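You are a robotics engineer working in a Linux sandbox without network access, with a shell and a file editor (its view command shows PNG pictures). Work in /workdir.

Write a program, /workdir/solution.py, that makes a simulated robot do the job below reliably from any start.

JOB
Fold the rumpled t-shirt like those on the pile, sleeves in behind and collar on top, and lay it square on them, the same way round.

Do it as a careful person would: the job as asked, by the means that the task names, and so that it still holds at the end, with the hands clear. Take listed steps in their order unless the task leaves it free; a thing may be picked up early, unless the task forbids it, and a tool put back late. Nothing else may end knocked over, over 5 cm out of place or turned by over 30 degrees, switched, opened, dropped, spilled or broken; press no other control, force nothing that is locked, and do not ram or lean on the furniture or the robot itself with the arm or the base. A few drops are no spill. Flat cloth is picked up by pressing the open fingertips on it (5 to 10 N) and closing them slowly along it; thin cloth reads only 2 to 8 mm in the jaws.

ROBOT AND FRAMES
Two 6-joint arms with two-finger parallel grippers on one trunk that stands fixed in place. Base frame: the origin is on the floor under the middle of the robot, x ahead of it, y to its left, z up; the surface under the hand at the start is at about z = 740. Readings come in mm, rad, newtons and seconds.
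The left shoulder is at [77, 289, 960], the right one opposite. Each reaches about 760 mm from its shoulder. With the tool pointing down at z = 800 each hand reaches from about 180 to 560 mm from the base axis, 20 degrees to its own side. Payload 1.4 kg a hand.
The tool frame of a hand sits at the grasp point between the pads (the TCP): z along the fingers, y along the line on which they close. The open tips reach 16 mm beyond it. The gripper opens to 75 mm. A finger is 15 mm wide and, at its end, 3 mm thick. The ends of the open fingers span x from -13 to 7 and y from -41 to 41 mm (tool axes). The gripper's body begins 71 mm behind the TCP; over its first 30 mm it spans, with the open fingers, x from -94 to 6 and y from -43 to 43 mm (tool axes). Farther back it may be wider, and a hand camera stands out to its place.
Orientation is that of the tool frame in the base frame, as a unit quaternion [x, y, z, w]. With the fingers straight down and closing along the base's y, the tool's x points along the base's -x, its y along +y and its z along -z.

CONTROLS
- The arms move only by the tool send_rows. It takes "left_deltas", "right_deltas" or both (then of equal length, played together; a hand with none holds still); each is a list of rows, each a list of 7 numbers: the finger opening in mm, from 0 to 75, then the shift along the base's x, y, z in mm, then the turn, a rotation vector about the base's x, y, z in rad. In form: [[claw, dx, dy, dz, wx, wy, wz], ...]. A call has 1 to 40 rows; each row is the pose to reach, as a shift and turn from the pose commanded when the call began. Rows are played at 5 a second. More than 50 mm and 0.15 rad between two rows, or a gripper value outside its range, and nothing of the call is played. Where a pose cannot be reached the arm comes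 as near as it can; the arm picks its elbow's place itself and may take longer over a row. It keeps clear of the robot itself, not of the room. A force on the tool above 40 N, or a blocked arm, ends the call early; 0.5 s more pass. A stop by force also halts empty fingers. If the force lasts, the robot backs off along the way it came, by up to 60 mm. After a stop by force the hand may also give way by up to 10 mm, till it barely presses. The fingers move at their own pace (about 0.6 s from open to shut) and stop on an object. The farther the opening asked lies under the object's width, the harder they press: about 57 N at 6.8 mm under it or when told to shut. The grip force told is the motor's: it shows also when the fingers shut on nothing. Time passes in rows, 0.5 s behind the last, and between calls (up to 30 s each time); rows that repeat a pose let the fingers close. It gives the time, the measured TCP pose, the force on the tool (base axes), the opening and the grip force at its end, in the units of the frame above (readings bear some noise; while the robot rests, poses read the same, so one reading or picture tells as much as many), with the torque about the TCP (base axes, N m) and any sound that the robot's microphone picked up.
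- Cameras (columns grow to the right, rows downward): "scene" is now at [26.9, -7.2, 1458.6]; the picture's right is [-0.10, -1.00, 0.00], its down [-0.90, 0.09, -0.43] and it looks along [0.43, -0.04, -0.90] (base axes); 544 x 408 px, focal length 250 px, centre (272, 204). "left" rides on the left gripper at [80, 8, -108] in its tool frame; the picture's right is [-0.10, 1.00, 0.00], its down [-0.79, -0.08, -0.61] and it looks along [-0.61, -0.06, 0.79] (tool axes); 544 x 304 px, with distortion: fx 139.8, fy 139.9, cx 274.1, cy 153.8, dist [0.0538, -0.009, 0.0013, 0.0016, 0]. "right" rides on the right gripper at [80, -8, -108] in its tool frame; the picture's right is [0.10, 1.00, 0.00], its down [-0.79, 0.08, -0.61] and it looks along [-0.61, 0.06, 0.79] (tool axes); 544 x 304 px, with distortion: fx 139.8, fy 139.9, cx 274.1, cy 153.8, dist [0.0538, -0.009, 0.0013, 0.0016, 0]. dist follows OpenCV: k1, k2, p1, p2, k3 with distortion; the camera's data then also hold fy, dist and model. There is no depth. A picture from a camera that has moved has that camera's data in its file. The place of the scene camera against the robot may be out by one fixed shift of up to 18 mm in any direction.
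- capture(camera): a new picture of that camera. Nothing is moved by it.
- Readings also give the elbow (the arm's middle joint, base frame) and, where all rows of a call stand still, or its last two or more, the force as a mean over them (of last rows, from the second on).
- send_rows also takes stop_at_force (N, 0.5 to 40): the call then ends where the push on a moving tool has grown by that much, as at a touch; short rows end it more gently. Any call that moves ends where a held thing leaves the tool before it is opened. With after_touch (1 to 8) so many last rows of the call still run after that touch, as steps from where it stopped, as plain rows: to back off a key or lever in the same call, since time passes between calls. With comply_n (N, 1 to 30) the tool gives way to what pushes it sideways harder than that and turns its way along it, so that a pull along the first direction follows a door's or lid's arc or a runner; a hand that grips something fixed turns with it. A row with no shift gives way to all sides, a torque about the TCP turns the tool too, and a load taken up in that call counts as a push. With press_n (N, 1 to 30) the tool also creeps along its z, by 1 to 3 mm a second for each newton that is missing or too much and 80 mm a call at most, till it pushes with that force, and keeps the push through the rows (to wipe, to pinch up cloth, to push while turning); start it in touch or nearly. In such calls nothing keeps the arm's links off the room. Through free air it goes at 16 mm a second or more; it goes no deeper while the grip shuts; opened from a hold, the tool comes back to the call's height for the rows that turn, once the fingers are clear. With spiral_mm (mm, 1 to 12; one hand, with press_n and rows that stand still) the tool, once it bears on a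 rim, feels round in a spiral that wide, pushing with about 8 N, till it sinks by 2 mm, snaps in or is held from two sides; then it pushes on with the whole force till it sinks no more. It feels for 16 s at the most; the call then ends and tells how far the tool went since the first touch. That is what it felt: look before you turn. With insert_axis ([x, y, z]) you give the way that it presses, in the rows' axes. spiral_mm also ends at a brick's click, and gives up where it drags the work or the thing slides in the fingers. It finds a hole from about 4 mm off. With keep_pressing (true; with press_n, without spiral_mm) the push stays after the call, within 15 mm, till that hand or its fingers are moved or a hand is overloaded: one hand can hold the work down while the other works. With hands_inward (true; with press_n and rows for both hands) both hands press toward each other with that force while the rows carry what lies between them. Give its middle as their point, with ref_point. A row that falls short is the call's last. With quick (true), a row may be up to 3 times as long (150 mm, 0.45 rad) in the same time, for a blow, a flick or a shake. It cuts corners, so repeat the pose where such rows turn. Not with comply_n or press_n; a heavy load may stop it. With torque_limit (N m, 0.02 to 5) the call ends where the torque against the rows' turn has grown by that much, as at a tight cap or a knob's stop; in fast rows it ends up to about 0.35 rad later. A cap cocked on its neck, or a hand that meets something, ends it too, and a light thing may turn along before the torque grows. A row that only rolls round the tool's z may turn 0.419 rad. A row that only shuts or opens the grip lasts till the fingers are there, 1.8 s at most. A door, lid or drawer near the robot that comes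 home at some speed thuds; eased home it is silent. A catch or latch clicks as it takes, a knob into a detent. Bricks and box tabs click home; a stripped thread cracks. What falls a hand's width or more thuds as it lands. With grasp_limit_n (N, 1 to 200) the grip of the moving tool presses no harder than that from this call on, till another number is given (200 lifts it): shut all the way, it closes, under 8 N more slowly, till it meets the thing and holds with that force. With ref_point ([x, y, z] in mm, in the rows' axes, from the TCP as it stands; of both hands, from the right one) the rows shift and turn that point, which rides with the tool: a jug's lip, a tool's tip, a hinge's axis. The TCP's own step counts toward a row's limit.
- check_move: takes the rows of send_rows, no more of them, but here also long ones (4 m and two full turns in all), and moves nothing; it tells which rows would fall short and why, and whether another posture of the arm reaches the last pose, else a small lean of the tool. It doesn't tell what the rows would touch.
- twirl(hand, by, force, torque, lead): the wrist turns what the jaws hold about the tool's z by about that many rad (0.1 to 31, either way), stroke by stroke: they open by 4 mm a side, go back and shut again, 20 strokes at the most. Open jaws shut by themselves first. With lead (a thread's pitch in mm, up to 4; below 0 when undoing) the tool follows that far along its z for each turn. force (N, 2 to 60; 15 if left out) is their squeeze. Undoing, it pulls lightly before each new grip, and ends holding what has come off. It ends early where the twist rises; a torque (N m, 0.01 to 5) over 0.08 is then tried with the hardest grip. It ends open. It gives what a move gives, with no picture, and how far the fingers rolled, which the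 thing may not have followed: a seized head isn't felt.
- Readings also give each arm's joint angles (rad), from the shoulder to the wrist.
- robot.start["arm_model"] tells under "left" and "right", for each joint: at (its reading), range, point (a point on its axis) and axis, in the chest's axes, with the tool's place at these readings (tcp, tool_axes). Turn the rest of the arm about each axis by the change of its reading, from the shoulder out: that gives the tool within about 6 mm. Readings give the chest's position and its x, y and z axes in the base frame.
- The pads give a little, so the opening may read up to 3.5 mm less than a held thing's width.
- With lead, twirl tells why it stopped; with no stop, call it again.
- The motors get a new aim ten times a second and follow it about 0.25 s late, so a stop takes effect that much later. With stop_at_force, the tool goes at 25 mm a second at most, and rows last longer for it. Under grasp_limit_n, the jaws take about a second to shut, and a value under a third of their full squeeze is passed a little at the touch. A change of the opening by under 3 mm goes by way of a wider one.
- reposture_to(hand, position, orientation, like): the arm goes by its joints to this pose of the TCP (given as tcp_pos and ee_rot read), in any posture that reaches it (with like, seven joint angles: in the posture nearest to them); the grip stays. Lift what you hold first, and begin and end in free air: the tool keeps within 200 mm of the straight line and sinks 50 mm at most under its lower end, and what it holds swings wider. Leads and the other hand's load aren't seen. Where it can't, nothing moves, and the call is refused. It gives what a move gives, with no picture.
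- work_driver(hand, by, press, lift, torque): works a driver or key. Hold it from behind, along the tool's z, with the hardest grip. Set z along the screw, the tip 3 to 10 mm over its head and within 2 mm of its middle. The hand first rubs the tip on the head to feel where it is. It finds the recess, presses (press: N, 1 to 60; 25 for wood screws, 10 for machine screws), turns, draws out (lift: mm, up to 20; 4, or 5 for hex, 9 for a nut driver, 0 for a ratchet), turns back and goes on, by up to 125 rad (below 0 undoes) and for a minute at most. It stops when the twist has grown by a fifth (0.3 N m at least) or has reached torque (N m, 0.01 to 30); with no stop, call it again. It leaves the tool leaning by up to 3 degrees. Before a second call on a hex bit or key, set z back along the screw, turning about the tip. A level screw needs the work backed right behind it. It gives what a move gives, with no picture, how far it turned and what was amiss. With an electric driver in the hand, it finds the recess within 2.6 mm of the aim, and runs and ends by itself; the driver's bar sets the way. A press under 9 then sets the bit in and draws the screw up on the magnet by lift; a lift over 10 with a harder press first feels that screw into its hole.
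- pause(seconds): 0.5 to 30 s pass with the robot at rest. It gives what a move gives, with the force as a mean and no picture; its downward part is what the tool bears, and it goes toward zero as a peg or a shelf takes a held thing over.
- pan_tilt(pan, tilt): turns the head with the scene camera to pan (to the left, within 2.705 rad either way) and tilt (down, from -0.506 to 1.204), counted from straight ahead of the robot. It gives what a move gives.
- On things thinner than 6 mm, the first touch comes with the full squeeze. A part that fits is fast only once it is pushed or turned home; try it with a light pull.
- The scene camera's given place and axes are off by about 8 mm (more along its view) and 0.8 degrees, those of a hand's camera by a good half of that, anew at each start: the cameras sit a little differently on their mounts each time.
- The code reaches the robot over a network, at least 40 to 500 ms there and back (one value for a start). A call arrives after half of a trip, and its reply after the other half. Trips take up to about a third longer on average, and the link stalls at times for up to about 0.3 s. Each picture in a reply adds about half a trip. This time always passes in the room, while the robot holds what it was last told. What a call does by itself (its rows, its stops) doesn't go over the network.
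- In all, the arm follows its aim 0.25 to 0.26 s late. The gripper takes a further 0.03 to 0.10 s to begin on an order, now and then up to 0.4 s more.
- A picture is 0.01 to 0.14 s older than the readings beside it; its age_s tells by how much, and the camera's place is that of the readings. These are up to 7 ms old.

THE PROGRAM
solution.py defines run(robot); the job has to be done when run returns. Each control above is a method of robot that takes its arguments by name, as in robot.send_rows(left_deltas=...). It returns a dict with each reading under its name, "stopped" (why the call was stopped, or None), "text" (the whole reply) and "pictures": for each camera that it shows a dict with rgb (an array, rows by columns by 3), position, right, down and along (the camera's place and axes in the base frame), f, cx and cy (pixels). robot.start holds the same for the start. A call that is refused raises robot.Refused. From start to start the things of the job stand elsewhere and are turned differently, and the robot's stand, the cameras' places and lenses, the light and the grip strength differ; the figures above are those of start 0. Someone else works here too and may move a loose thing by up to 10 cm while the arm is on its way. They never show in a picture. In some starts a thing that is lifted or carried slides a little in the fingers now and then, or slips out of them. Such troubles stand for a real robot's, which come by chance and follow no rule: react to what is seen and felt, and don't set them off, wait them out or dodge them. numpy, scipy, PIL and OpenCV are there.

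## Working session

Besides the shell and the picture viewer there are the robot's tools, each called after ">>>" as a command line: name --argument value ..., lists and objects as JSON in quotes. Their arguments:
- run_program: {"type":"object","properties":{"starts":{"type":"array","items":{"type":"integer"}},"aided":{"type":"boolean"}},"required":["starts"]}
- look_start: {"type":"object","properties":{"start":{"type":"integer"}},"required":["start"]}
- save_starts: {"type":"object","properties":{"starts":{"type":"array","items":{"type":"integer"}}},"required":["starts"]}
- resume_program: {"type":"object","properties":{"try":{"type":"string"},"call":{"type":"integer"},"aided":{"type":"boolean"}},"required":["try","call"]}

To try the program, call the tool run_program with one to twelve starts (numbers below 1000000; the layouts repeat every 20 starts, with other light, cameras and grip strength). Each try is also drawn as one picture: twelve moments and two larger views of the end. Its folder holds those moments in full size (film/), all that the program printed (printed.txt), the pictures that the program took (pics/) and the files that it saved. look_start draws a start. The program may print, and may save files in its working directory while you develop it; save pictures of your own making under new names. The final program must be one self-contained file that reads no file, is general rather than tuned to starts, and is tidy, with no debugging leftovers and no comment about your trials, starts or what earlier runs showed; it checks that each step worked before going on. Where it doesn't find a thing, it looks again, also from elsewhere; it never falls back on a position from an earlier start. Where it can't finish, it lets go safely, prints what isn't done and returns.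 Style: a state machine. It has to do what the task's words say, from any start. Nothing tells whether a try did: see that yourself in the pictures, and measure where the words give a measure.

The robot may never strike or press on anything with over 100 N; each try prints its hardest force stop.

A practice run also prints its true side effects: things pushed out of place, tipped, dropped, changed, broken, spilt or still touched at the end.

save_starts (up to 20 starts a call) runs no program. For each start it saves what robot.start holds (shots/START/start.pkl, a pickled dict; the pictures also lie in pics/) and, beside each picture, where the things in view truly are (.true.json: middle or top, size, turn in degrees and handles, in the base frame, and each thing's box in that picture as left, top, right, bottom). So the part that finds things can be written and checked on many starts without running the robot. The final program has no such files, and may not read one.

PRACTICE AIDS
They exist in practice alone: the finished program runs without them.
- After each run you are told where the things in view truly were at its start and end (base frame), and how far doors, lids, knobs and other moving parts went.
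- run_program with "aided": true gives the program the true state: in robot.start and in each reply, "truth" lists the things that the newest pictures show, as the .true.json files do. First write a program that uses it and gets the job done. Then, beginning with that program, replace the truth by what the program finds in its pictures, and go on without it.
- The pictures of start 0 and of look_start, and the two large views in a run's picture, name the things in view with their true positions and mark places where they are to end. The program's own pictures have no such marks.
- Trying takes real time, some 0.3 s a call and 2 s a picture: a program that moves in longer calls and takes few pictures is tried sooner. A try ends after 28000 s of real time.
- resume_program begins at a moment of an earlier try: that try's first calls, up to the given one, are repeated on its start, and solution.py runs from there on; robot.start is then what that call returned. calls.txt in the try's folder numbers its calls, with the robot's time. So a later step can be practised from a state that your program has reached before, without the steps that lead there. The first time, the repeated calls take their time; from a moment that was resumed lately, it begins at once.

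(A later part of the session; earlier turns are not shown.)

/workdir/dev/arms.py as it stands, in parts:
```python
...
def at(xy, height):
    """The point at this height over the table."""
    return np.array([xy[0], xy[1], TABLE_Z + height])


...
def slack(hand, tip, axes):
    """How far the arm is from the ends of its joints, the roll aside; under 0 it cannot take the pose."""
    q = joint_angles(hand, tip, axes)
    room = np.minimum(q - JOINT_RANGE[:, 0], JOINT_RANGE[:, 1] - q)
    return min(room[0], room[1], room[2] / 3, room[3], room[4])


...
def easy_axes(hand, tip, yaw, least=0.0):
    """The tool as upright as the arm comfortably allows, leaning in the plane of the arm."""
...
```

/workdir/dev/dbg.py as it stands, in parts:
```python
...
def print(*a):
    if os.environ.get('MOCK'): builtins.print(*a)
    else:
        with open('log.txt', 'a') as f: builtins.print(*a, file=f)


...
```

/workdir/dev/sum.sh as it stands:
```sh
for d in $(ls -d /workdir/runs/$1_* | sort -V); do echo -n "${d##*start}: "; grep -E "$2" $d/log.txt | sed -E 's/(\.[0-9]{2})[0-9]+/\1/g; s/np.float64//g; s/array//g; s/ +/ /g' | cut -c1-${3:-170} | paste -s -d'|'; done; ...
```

View /workdir/view/a.png

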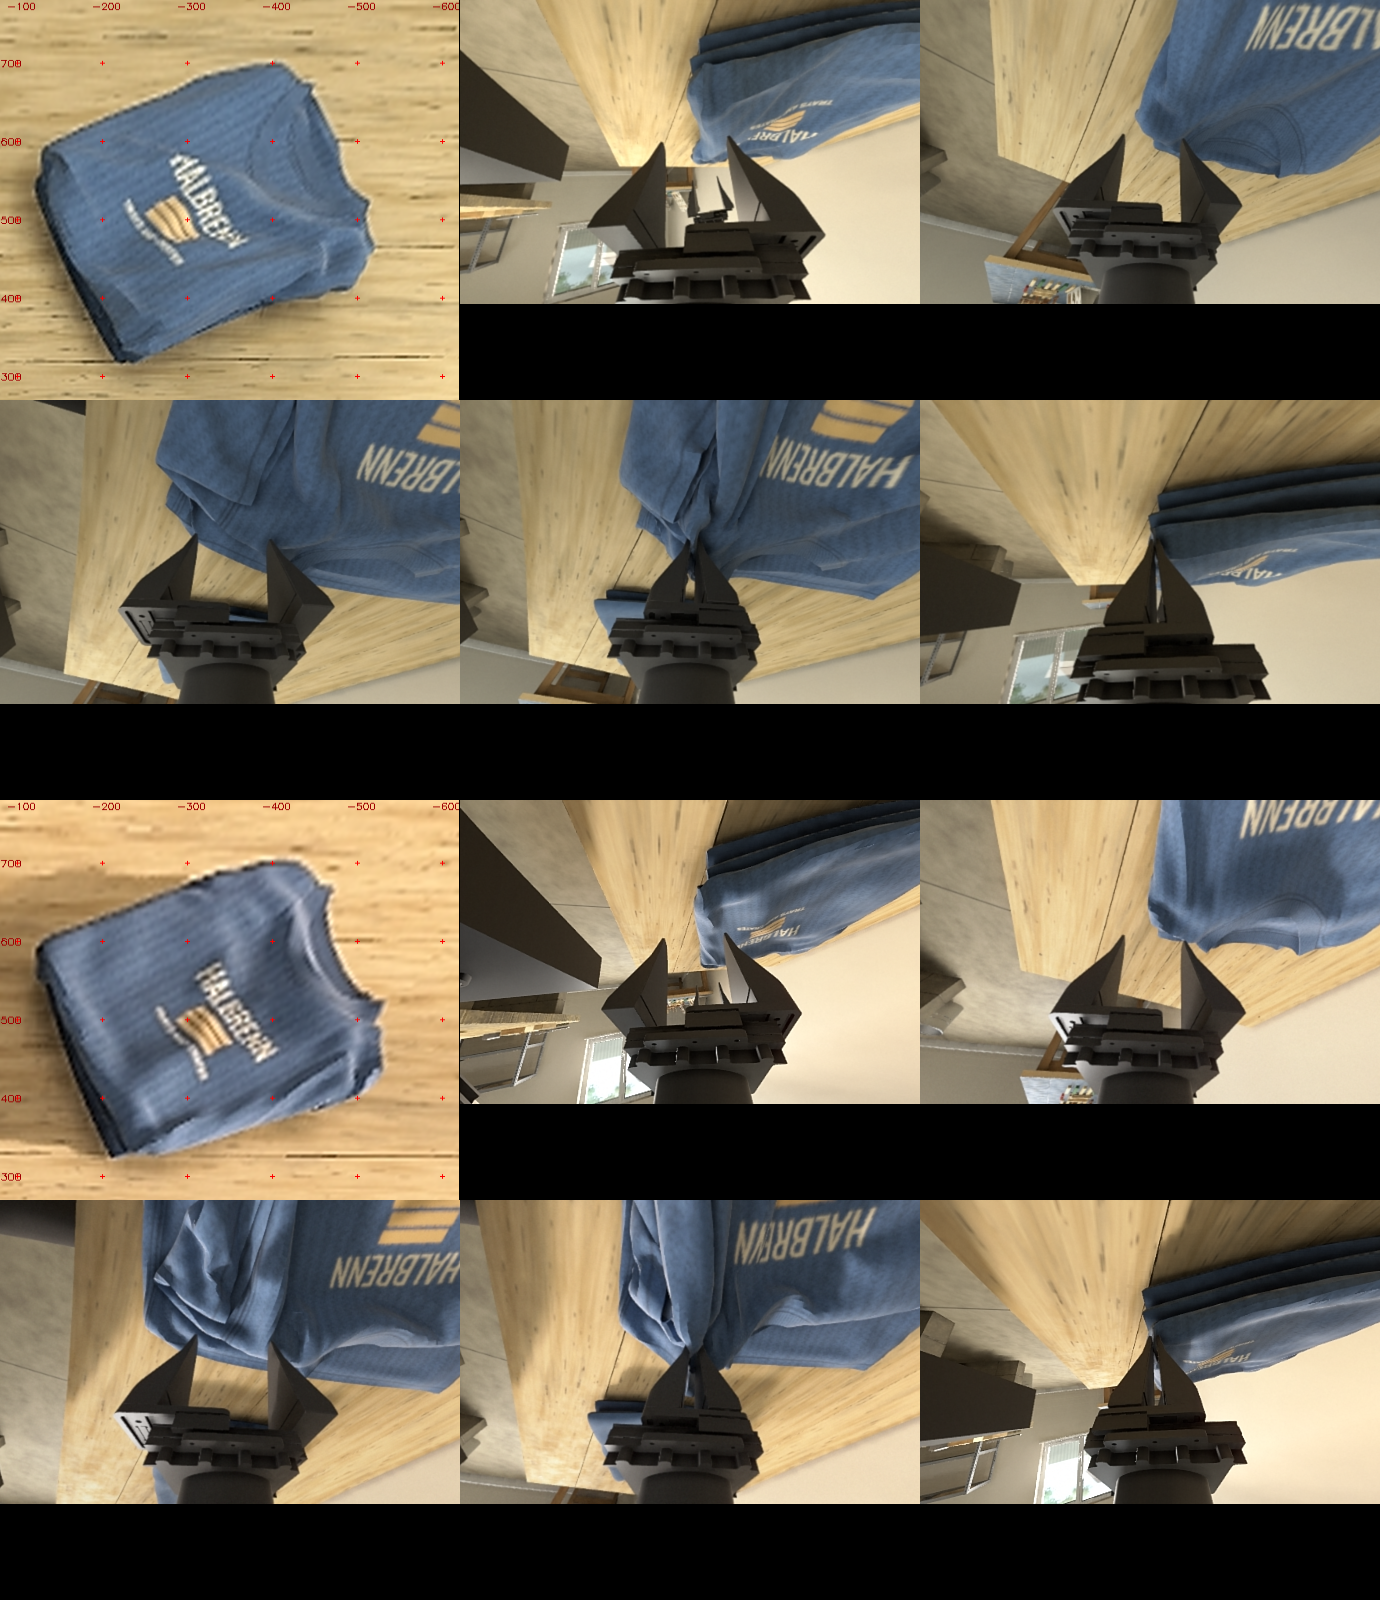

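```bash
cd /workdir && python3 - <<'E'
exec(open('dev/arms.py').read())
for y in (-210,-120):
  for h in (720,680,640,600,560,520,480,440,400):
    xs=[x for x in range(400,850,5) if slack('right',at([x,y],h),easy_axes('right',at([x,y],h),0))>0.02]
    x=max(xs); a=easy_axes('right',at([x,y],h),0); print(y,h,x,round(math.acos(-a[2,2]),2),end=' | ')
  print()
E
sh dev/sum.sh 018 "STROKE r|DRAG|LOOK" 60 | sed 's/LOOK/L/g'
```

```text
-210 720 660 2.44 | -210 680 690 2.34 | -210 640 720 2.34 | -210 600 745 2.24 | -210 560 765 2.22 | -210 520 785 2.12 | -210 480 800 2.1 | -210 440 815 2.0 | -210 400 825 1.98 | 
-120 720 640 2.44 | -120 680 670 2.34 | -120 640 700 2.26 | -120 600 725 2.24 | -120 560 750 2.22 | -120 520 765 2.12 | -120 480 785 2.1 | -120 440 795 2.0 | -120 400 805 1.98 | 
0: L [ 512.6 -551.7] -0.05 t 3.7|L [ 512.6 -551.8] -0.05 t 43.9|L [ 512.6 -551.9] -0.05 t 88.3|STROKE right 85 239 -> [ 632.8 -356.3] -1.05|L [ 627.8 -361.8] -1.2 t 102.2|DRAG [-112.8 16.8]|L [ 549.8 -343.2] -1.14 t 113.0|DRAG [-34.8 -1.8]|L [ 526.7 -341. ] -1.12 t 122.2
1: L [ 449.4 -576.7] -0.08 t 4.2|L [ 449.4 -576.7] -0.08 t 50.9|L [ 449.4 -576.7] -0.08 t 90.1|STROKE right 85 232 -> [ 569.2 -388.4] -1.05|L [ 570.3 -376.9] -1.12 t 106.8|DRAG [-55.3 31.9]|L [ 534.4 -350.6] -1.11 t 118.0
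3: L [ 391.1 -497. ] -0.08 t 4.2|L [ 391.1 -497. ] -0.08 t 42.8|L [ 391.1 -497. ] -0.08 t 90.0|STROKE right 106 187 -> [ 487.6 -345. ] -1.05|L [ 487.9 -370.7] -1.11 t 105.4|DRAG [27.1 25.7]|L [ 507.2 -352.3] -1.11 t 115.6
6: L [ 439.6 -518.6] 0.03 t 4.2|L [ 439.6 -518.4] 0.03 t 51.1|L [ 439.6 -518.6] 0.03 t 84.5|STROKE right 105 209 -> [ 537.1 -345. ] -1.05|L [ 534.4 -350.7] -1.17 t 99.1
7: L [ 509.6 -490.7] -0.13 t 3.8|L [ 509.6 -490.4] -0.13 t 39.5|L [ 509.8 -490.5] -0.13 t 80.1|STROKE right 103 181 -> [ 607.4 -345. ] -1.05|L [ 610.3 -352.7] -1.12 t 94.5|DRAG [-95.3 7.7]|L [ 542.1 -344.5] -1.1 t 105.1|DRAG [-27.1 -0.5]|L [ 528.9 -342.5] -1.09 t 114.5
8: L [ 462.8 -537.1] -0.07 t 4.2|L [ 462.8 -537.1] -0.07 t 39.5|L [ 462.8 -537.1] -0.07 t 77.6|STROKE right 85 235 -> [ 582.8 -345.7] -1.05|L [ 582.1 -382.5] -1.19 t 93.4|DRAG [-67.1 37.5]|L [ 540.5 -352.1] -1.17 t 104.8
9: L [ 487.3 -447.8] -0.12 t 4.0|L [ 487.3 -448. ] -0.12 t 33.6|L [ 487.4 -447.8] -0.12 t 76.2|DRAG [ 0. -38.4]|L [ 484.4 -477.6] -0.12 t 84.3|STROKE right 115 164 -> [ 572.2 -345. ] -1.05|L [ 576.4 -367.3] -0.99 t 98.4|DRAG [-61.4 22.3]|L [ 540.4 -353.2] -0.99 t 107.6
10: L [ 440.5 -406.4] -0.12 t 4.6|L [ 440.5 -406.3] -0.12 t 40.2|L [ 440.4 -406.3] -0.12 t 79.3|DRAG [ 0. -79.5]|L [ 438.7 -473.5] -0.13 t 89.5|STROKE right 117 160 -> [ 525. -344.9] -1.05|L [ 527.9 -342.5] -1.11 t 105.4
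11: L [ 468.4 -552.7] -0.02 t 4.0|L [ 468.4 -552.6] -0.02 t 38.4|L [ 468.4 -552.7] -0.02 t 71.6|STROKE right 85 247 -> [ 588.9 -348.6] -1.05|L [ 586.7 -376.7] -1.22 t 86.9|DRAG [-71.7 31.7]|L [ 546.6 -352.8] -1.17 t 97.7|DRAG [-31.6 7.8]|L [ 529.6 -345.9] -1.16 t 107.9
14: L [ 475.9 -565.9] 0.01 t 4.0|L [ 475.9 -565.8] 0.01 t 43.4|L [ 475.9 -566.1] 0.01 t 78.8|STROKE right 85 253 -> [ 596.5 -356.2] -1.05|L [ 592.1 -382.7] -1.23 t 93.0|DRAG [-77.1 37.7]|L [ 544.5 -352.6] -1.21 t 103.3|DRAG [-29.5 7.6]|L [ 531.3 -349.7] -1.21 t 112.5
16: L [ 463.9 -549.9] -0.09 t 4.1|L [ 463.7 -550. ] -0.09 t 43.3|L [ 463.7 -550. ] -0.09 t 88.0|STROKE right 85 231 -> [ 583.4 -362.6] -1.05|L [ 589.8 -373.5] -1.14 t 102.5|DRAG [-74.8 28.5]|L [ 540.5 -351.5] -1.12 t 112.5
17: L [ 428.7 -518.3] -0.02 t 3.8|L [ 428.7 -518.4] -0.02 t 37.2|L [ 428.8 -518.3] -0.02 t 72.2|STROKE right 100 210 -> [ 531.4 -345. ] -1.05|L [ 525.9 -371.3] -1.15 t 85.9
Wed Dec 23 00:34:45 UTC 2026
```

```bash
cd /workdir && for k in 0 9 11 7 14; do echo "== $k"; sed -n '/^hang span/,/^halved/p' runs/018_start$k/log.txt | grep -E "PILE|push|drag|STROKE|DRAG" | sed -E 's/ open.*//; s/ +/ /g' | paste -s -d'|'; sed -n '/^halved/,$p' runs/018_start$k/log.txt | grep -m1 PILE; done; echo; sed -n '/^FINAL/,$p' runs/018_start7/log.txt | grep -E "PILE|push|STROKE|STACK|stop" | cut -c1-110; sed -n '/^FINAL/,$p' runs/018_start10/log.txt | cut -c1-150; sh dev/sum.sh 017 "^PILE" 80 | head -12
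```

```text
== 0
 PILE [([506, -534, 769], -2.0), ([511, -545, 749], -5.0)]|STROKE right 85 239 -> [ 632.8 -356.3] -1.05|push0 r [ 425 -720 749] err [-1 1 3] F [-6 7 7]|push1 r [ 469 -341 753] err [-3 -2 -1] F [-5 0 1]|DRAG [-112.8 16.8]|drag r [ 510 -329 776] err [39 0 -1] F [ 8 -2 15]|DRAG [-34.8 -1.8]|drag r [ 510 -331 776] err [-19 2 -2] F [ 7 0 11]
  PILE [([528, -326, 769], -64.0), ([525, -333, 749], -67.0)]
== 9
 PILE [([462, -475, 769], -6.0), ([466, -488, 749], -9.0)]|DRAG [ 0. -38.4]|drag r [ 465 -525 776] err [-4 13 1] F [-3 9 9]| PILE [([459, -505, 769], -6.0), ([466, -494, 749], -9.0)]|STROKE right 115 164 -> [ 572.2 -345. ] -1.05|push0 r [ 324 -676 749] err [ 0 -12 -5] F [0 1 0]|push1 r [ 364 -347 753] err [ -3 -21 -9] F [-3 0 2]|DRAG [-61.4 22.3]|drag r [ 522 -396 773] err [0 0 0] F [ 6 -3 12]
  PILE [([516, -377, 769], -58.0), ([511, -370, 749], -55.0)]
== 11
 PILE [([467, -554, 769], 1.0), ([473, -562, 749], -2.0)]|STROKE right 85 247 -> [ 588.9 -348.6] -1.05|push0 r [ 378 -739 749] err [ 0 -1 -4] F [-4 8 3]|push1 r [ 416 -351 753] err [-1 -5 -5] F [-5 0 1]|DRAG [-71.7 31.7]|drag r [ 502 -343 776] err [ 38 -10 0] F [ 7 -3 13]|DRAG [-31.6 7.8]|drag r [ 501 -345 776] err [-13 5 -1] F [ 7 -4 14]
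  PILE [([530, -347, 769], -66.0), ([548, -369, 749], -70.0)]
== 7
 PILE [([488, -488, 769], -7.0), ([491, -500, 749], -10.0)]|STROKE right 103 181 -> [ 607.4 -345. ] -1.05|push0 r [ 370 -660 749] err [ 0 -5 -2] F [0 0 1]|push1 r [ 415 -326 753] err [-1 -8 -6] F [-4 0 3]|DRAG [-95.3 7.7]|drag r [ 491 -343 776] err [33 -2 -1] F [ 7 0 14]|DRAG [-27.1 -0.5]|drag r [ 491 -344 776] err [-9 1 -1] F [ 7 -1 12]| PILE [([512, -339, 769], -62.0)]
  PILE [([512, -339, 769], -62.0), ([501, -344, 749], -65.0)]
== 14
 PILE [([469, -559, 769], 2.0), ([475, -565, 749], 0.0)]|STROKE right 85 253 -> [ 596.5 -356.2] -1.05|push0 r [ 387 -745 749] err [ 2 -1 -3] F [-1 1 3]|push1 r [ 420 -348 753] err [ 0 -5 -4] F [-4 0 1]|DRAG [-77.1 37.7]|drag r [ 498 -332 776] err [ 39 -11 -2] F [ 6 -4 15]|DRAG [-29.5 7.6]|drag r [ 497 -334 776] err [-10 0 -2] F [ 7 -1 15]
  PILE [([527, -339, 769], -68.0), ([518, -345, 749], -71.0)]

STROKE fold -79 118 -> [ 605.9 -431.3] -0.63
push0 r [ 338 -172  749] err [-15 -14 -10] F [-4  3 17] open 0.0 42.7
  NOTE ['stopped in row 9 (right hand): the force on the tool passed its limit at 40 N (the readings are from 
stop l [ 230  560 1009] err [-12   7 -10] F [0 0 0] open 73.6 0.0
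stop r [ 337 -228  743] err [0 0 0] F [ 2 -1  6] open 0.0 42.5
push1 r [ 337 -228  743] err [0 0 0] F [ 2 -1  6] open 0.0 42.5
  PILE [([526, -352, 769], -58.0), ([516, -356, 749], -60.0)]
STACK [ 542.1 -334.4] -1.04 354 292 home [ 509.8 -490.5] -0.13
STROKE fold -79 108 -> [ 615.4 -413.7] -0.61
push0 r [ 343 -174  749] err [-5 -1  2] F [0 0 1] open 0.0 42.2
push1 r [ 401 -367  753] err [-19   9   0] F [-6  3  3] open 0.0 42.4
STACK [ 602. -379.] -0.6 348 286 home [ 509.8 -490.5] -0.13
STROKE fold -79 15 -> [ 614.7 -387.1] -0.54
push0 r [ 354 -312  749] err [-6  3  0] F [0 0 1] open 0.0 42.6
push1 r [ 397 -355  753] err [-9  5 -1] F [-2  2  4] open 0.0 42.1
STACK [ 604.6 -380.3] -0.59 346 285 home [ 509.8 -490.5] -0.13
STROKE fold -79 15 -> [ 617.3 -388.2] -0.53
push0 r [ 356 -316  749] err [-7  1  0] F [0 0 1] open 0.0 42.2
push1 r [ 400 -359  753] err [-9  4 -1] F [-4  1  1] open 0.0 42.3
STACK [ 607.  -381.7] -0.57 346 285 home [ 509.8 -490.5] -0.13
STROKE fold -79 15 -> [ 619.8 -389.4] -0.51
push0 r [ 357 -322  749] err [-6  2 -1] F [0 1 1] open 0.0 42.4
push1 r [ 402 -363  753] err [-9  3 -1] F [-3  2  2] open 0.0 42.4
STACK [ 610.1 -383.3] -0.54 345 285 home [ 509.8 -490.5] -0.13
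FINAL Packet(shift=array([-48.5,  -0.3]), far=array([20.3,  6. ]), beyond=20.79517754735508, creases=11.04963207244873)
STROKE fold -79 59 -> [ 560.5 -392.5] -0.88
push0 r [ 342 -167  749] err [-13 -12  -5] F [-5  1 24] open 72.4 0.1
stop l [ 230  560 1009] err [-2 10 -4] F [-2 -2  0] open 73.1 0.2
stop r [ 345 -251  743] err [0 0 0] F [-2 15 19] open 74.5 0.0
push1 r [ 345 -251  743] err [0 0 0] F [-2 15 19] open 74.5 0.0
stop l [ 230  560 1009] err [-2 10 -4] F [-1 -1 -1] open 73.1 0.1
stop r [ 358 -273  876] err [0 0 0] F [ 0  0 -1] open 74.9 0.1
FAIL return_pile an arm fell short
  truth [[758, -456, 744], [587, -572, 781], [543, -340, 787], [500, -263, 780]] neck [552, -388, 787] top 834.0
  PILE [([541, -390, 769], -53.0), ([528, -393, 749], -55.0)]
0: PILE [([506, -534, 769], -92.0), ([511, -545, 749], -95.0)]|PILE [([556, -382, 769], -156.0)]|PILE [([556, -375, 769], -156.0)]|PILE [([556, -375, 769], -156.0)]|PILE [([529, -498, 769], -82.0), ([505, -429, 749], -127.0)]
1: PILE [([446, -553, 769], -94.0), ([451, -566, 749], -96.0)]|PILE [([515, -392, 769], -150.0), ([502, -396, 749], -153.0)]|PILE [([512, -387, 769], -150.0), ([500, -392, 749], -152.0)]
3: PILE [([393, -491, 769], -93.0), ([398, -503, 749], -95.0)]|PILE [([491, -383, 769], -148.0), ([478, -386, 749], -150.0)]|PILE [([492, -382, 769], -148.0), ([478, -386, 749], -150.0)]
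6: PILE [([422, -524, 769], -87.0), ([427, -530, 749], -90.0)]|PILE [([498, -394, 769], -153.0), ([483, -398, 749], -155.0)]|PILE [([493, -382, 769], -153.0), ([479, -386, 749], -155.0)]|PILE [([493, -382, 769], -153.0), ([479, -386, 749], -155.0)]
7: PILE [([488, -488, 769], -97.0), ([491, -500, 749], -100.0)]|PILE [([557, -378, 769], -152.0)]
8: PILE [([467, -541, 769], -92.0), ([472, -553, 749], -95.0)]
9: PILE [([462, -475, 769], -96.0), ([466, -488, 749], -99.0)]
10: PILE [([419, -412, 769], -96.0), ([423, -425, 749], -99.0)]
11: PILE [([467, -554, 769], -89.0), ([473, -562, 749], -92.0)]|PILE [([521, -398, 769], -153.0), ([508, -402, 749], -155.0)]|PILE [([519, -385, 769], -152.0), ([506, -389, 749], -155.0)]|PILE [([519, -385, 769], -152.0), ([506, -389, 749], -155.0)]
14: PILE [([469, -559, 769], -88.0), ([475, -565, 749], -90.0)]|PILE [([529, -402, 769], -151.0), ([516, -406, 749], -153.0)]|PILE [([526, -393, 769], -150.0), ([514, -400, 749], -153.0)]
16: PILE [([455, -525, 769], -94.0), ([460, -538, 749], -96.0)]|PILE [([520, -395, 769], -151.0), ([506, -398, 749], -153.0)]|PILE [([517, -387, 769], -150.0), ([505, -392, 749], -153.0)]|PILE [([517, -387, 769], -150.0), ([505, -392, 749], -153.0)]|PILE [([451, -518, 769], -92.0), ([457, -529, 749], -96.0)]
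17: PILE [([422, -514, 769], -89.0), ([428, -522, 749], -92.0)]|PILE [([496, -396, 769], -152.0), ([481, -401, 749], -154.0)]|PILE [([493, -379, 769], -152.0), ([478, -383, 749], -153.0)]|PILE [([493, -379, 769], -152.0), ([478, -383, 749], -153.0)]
```

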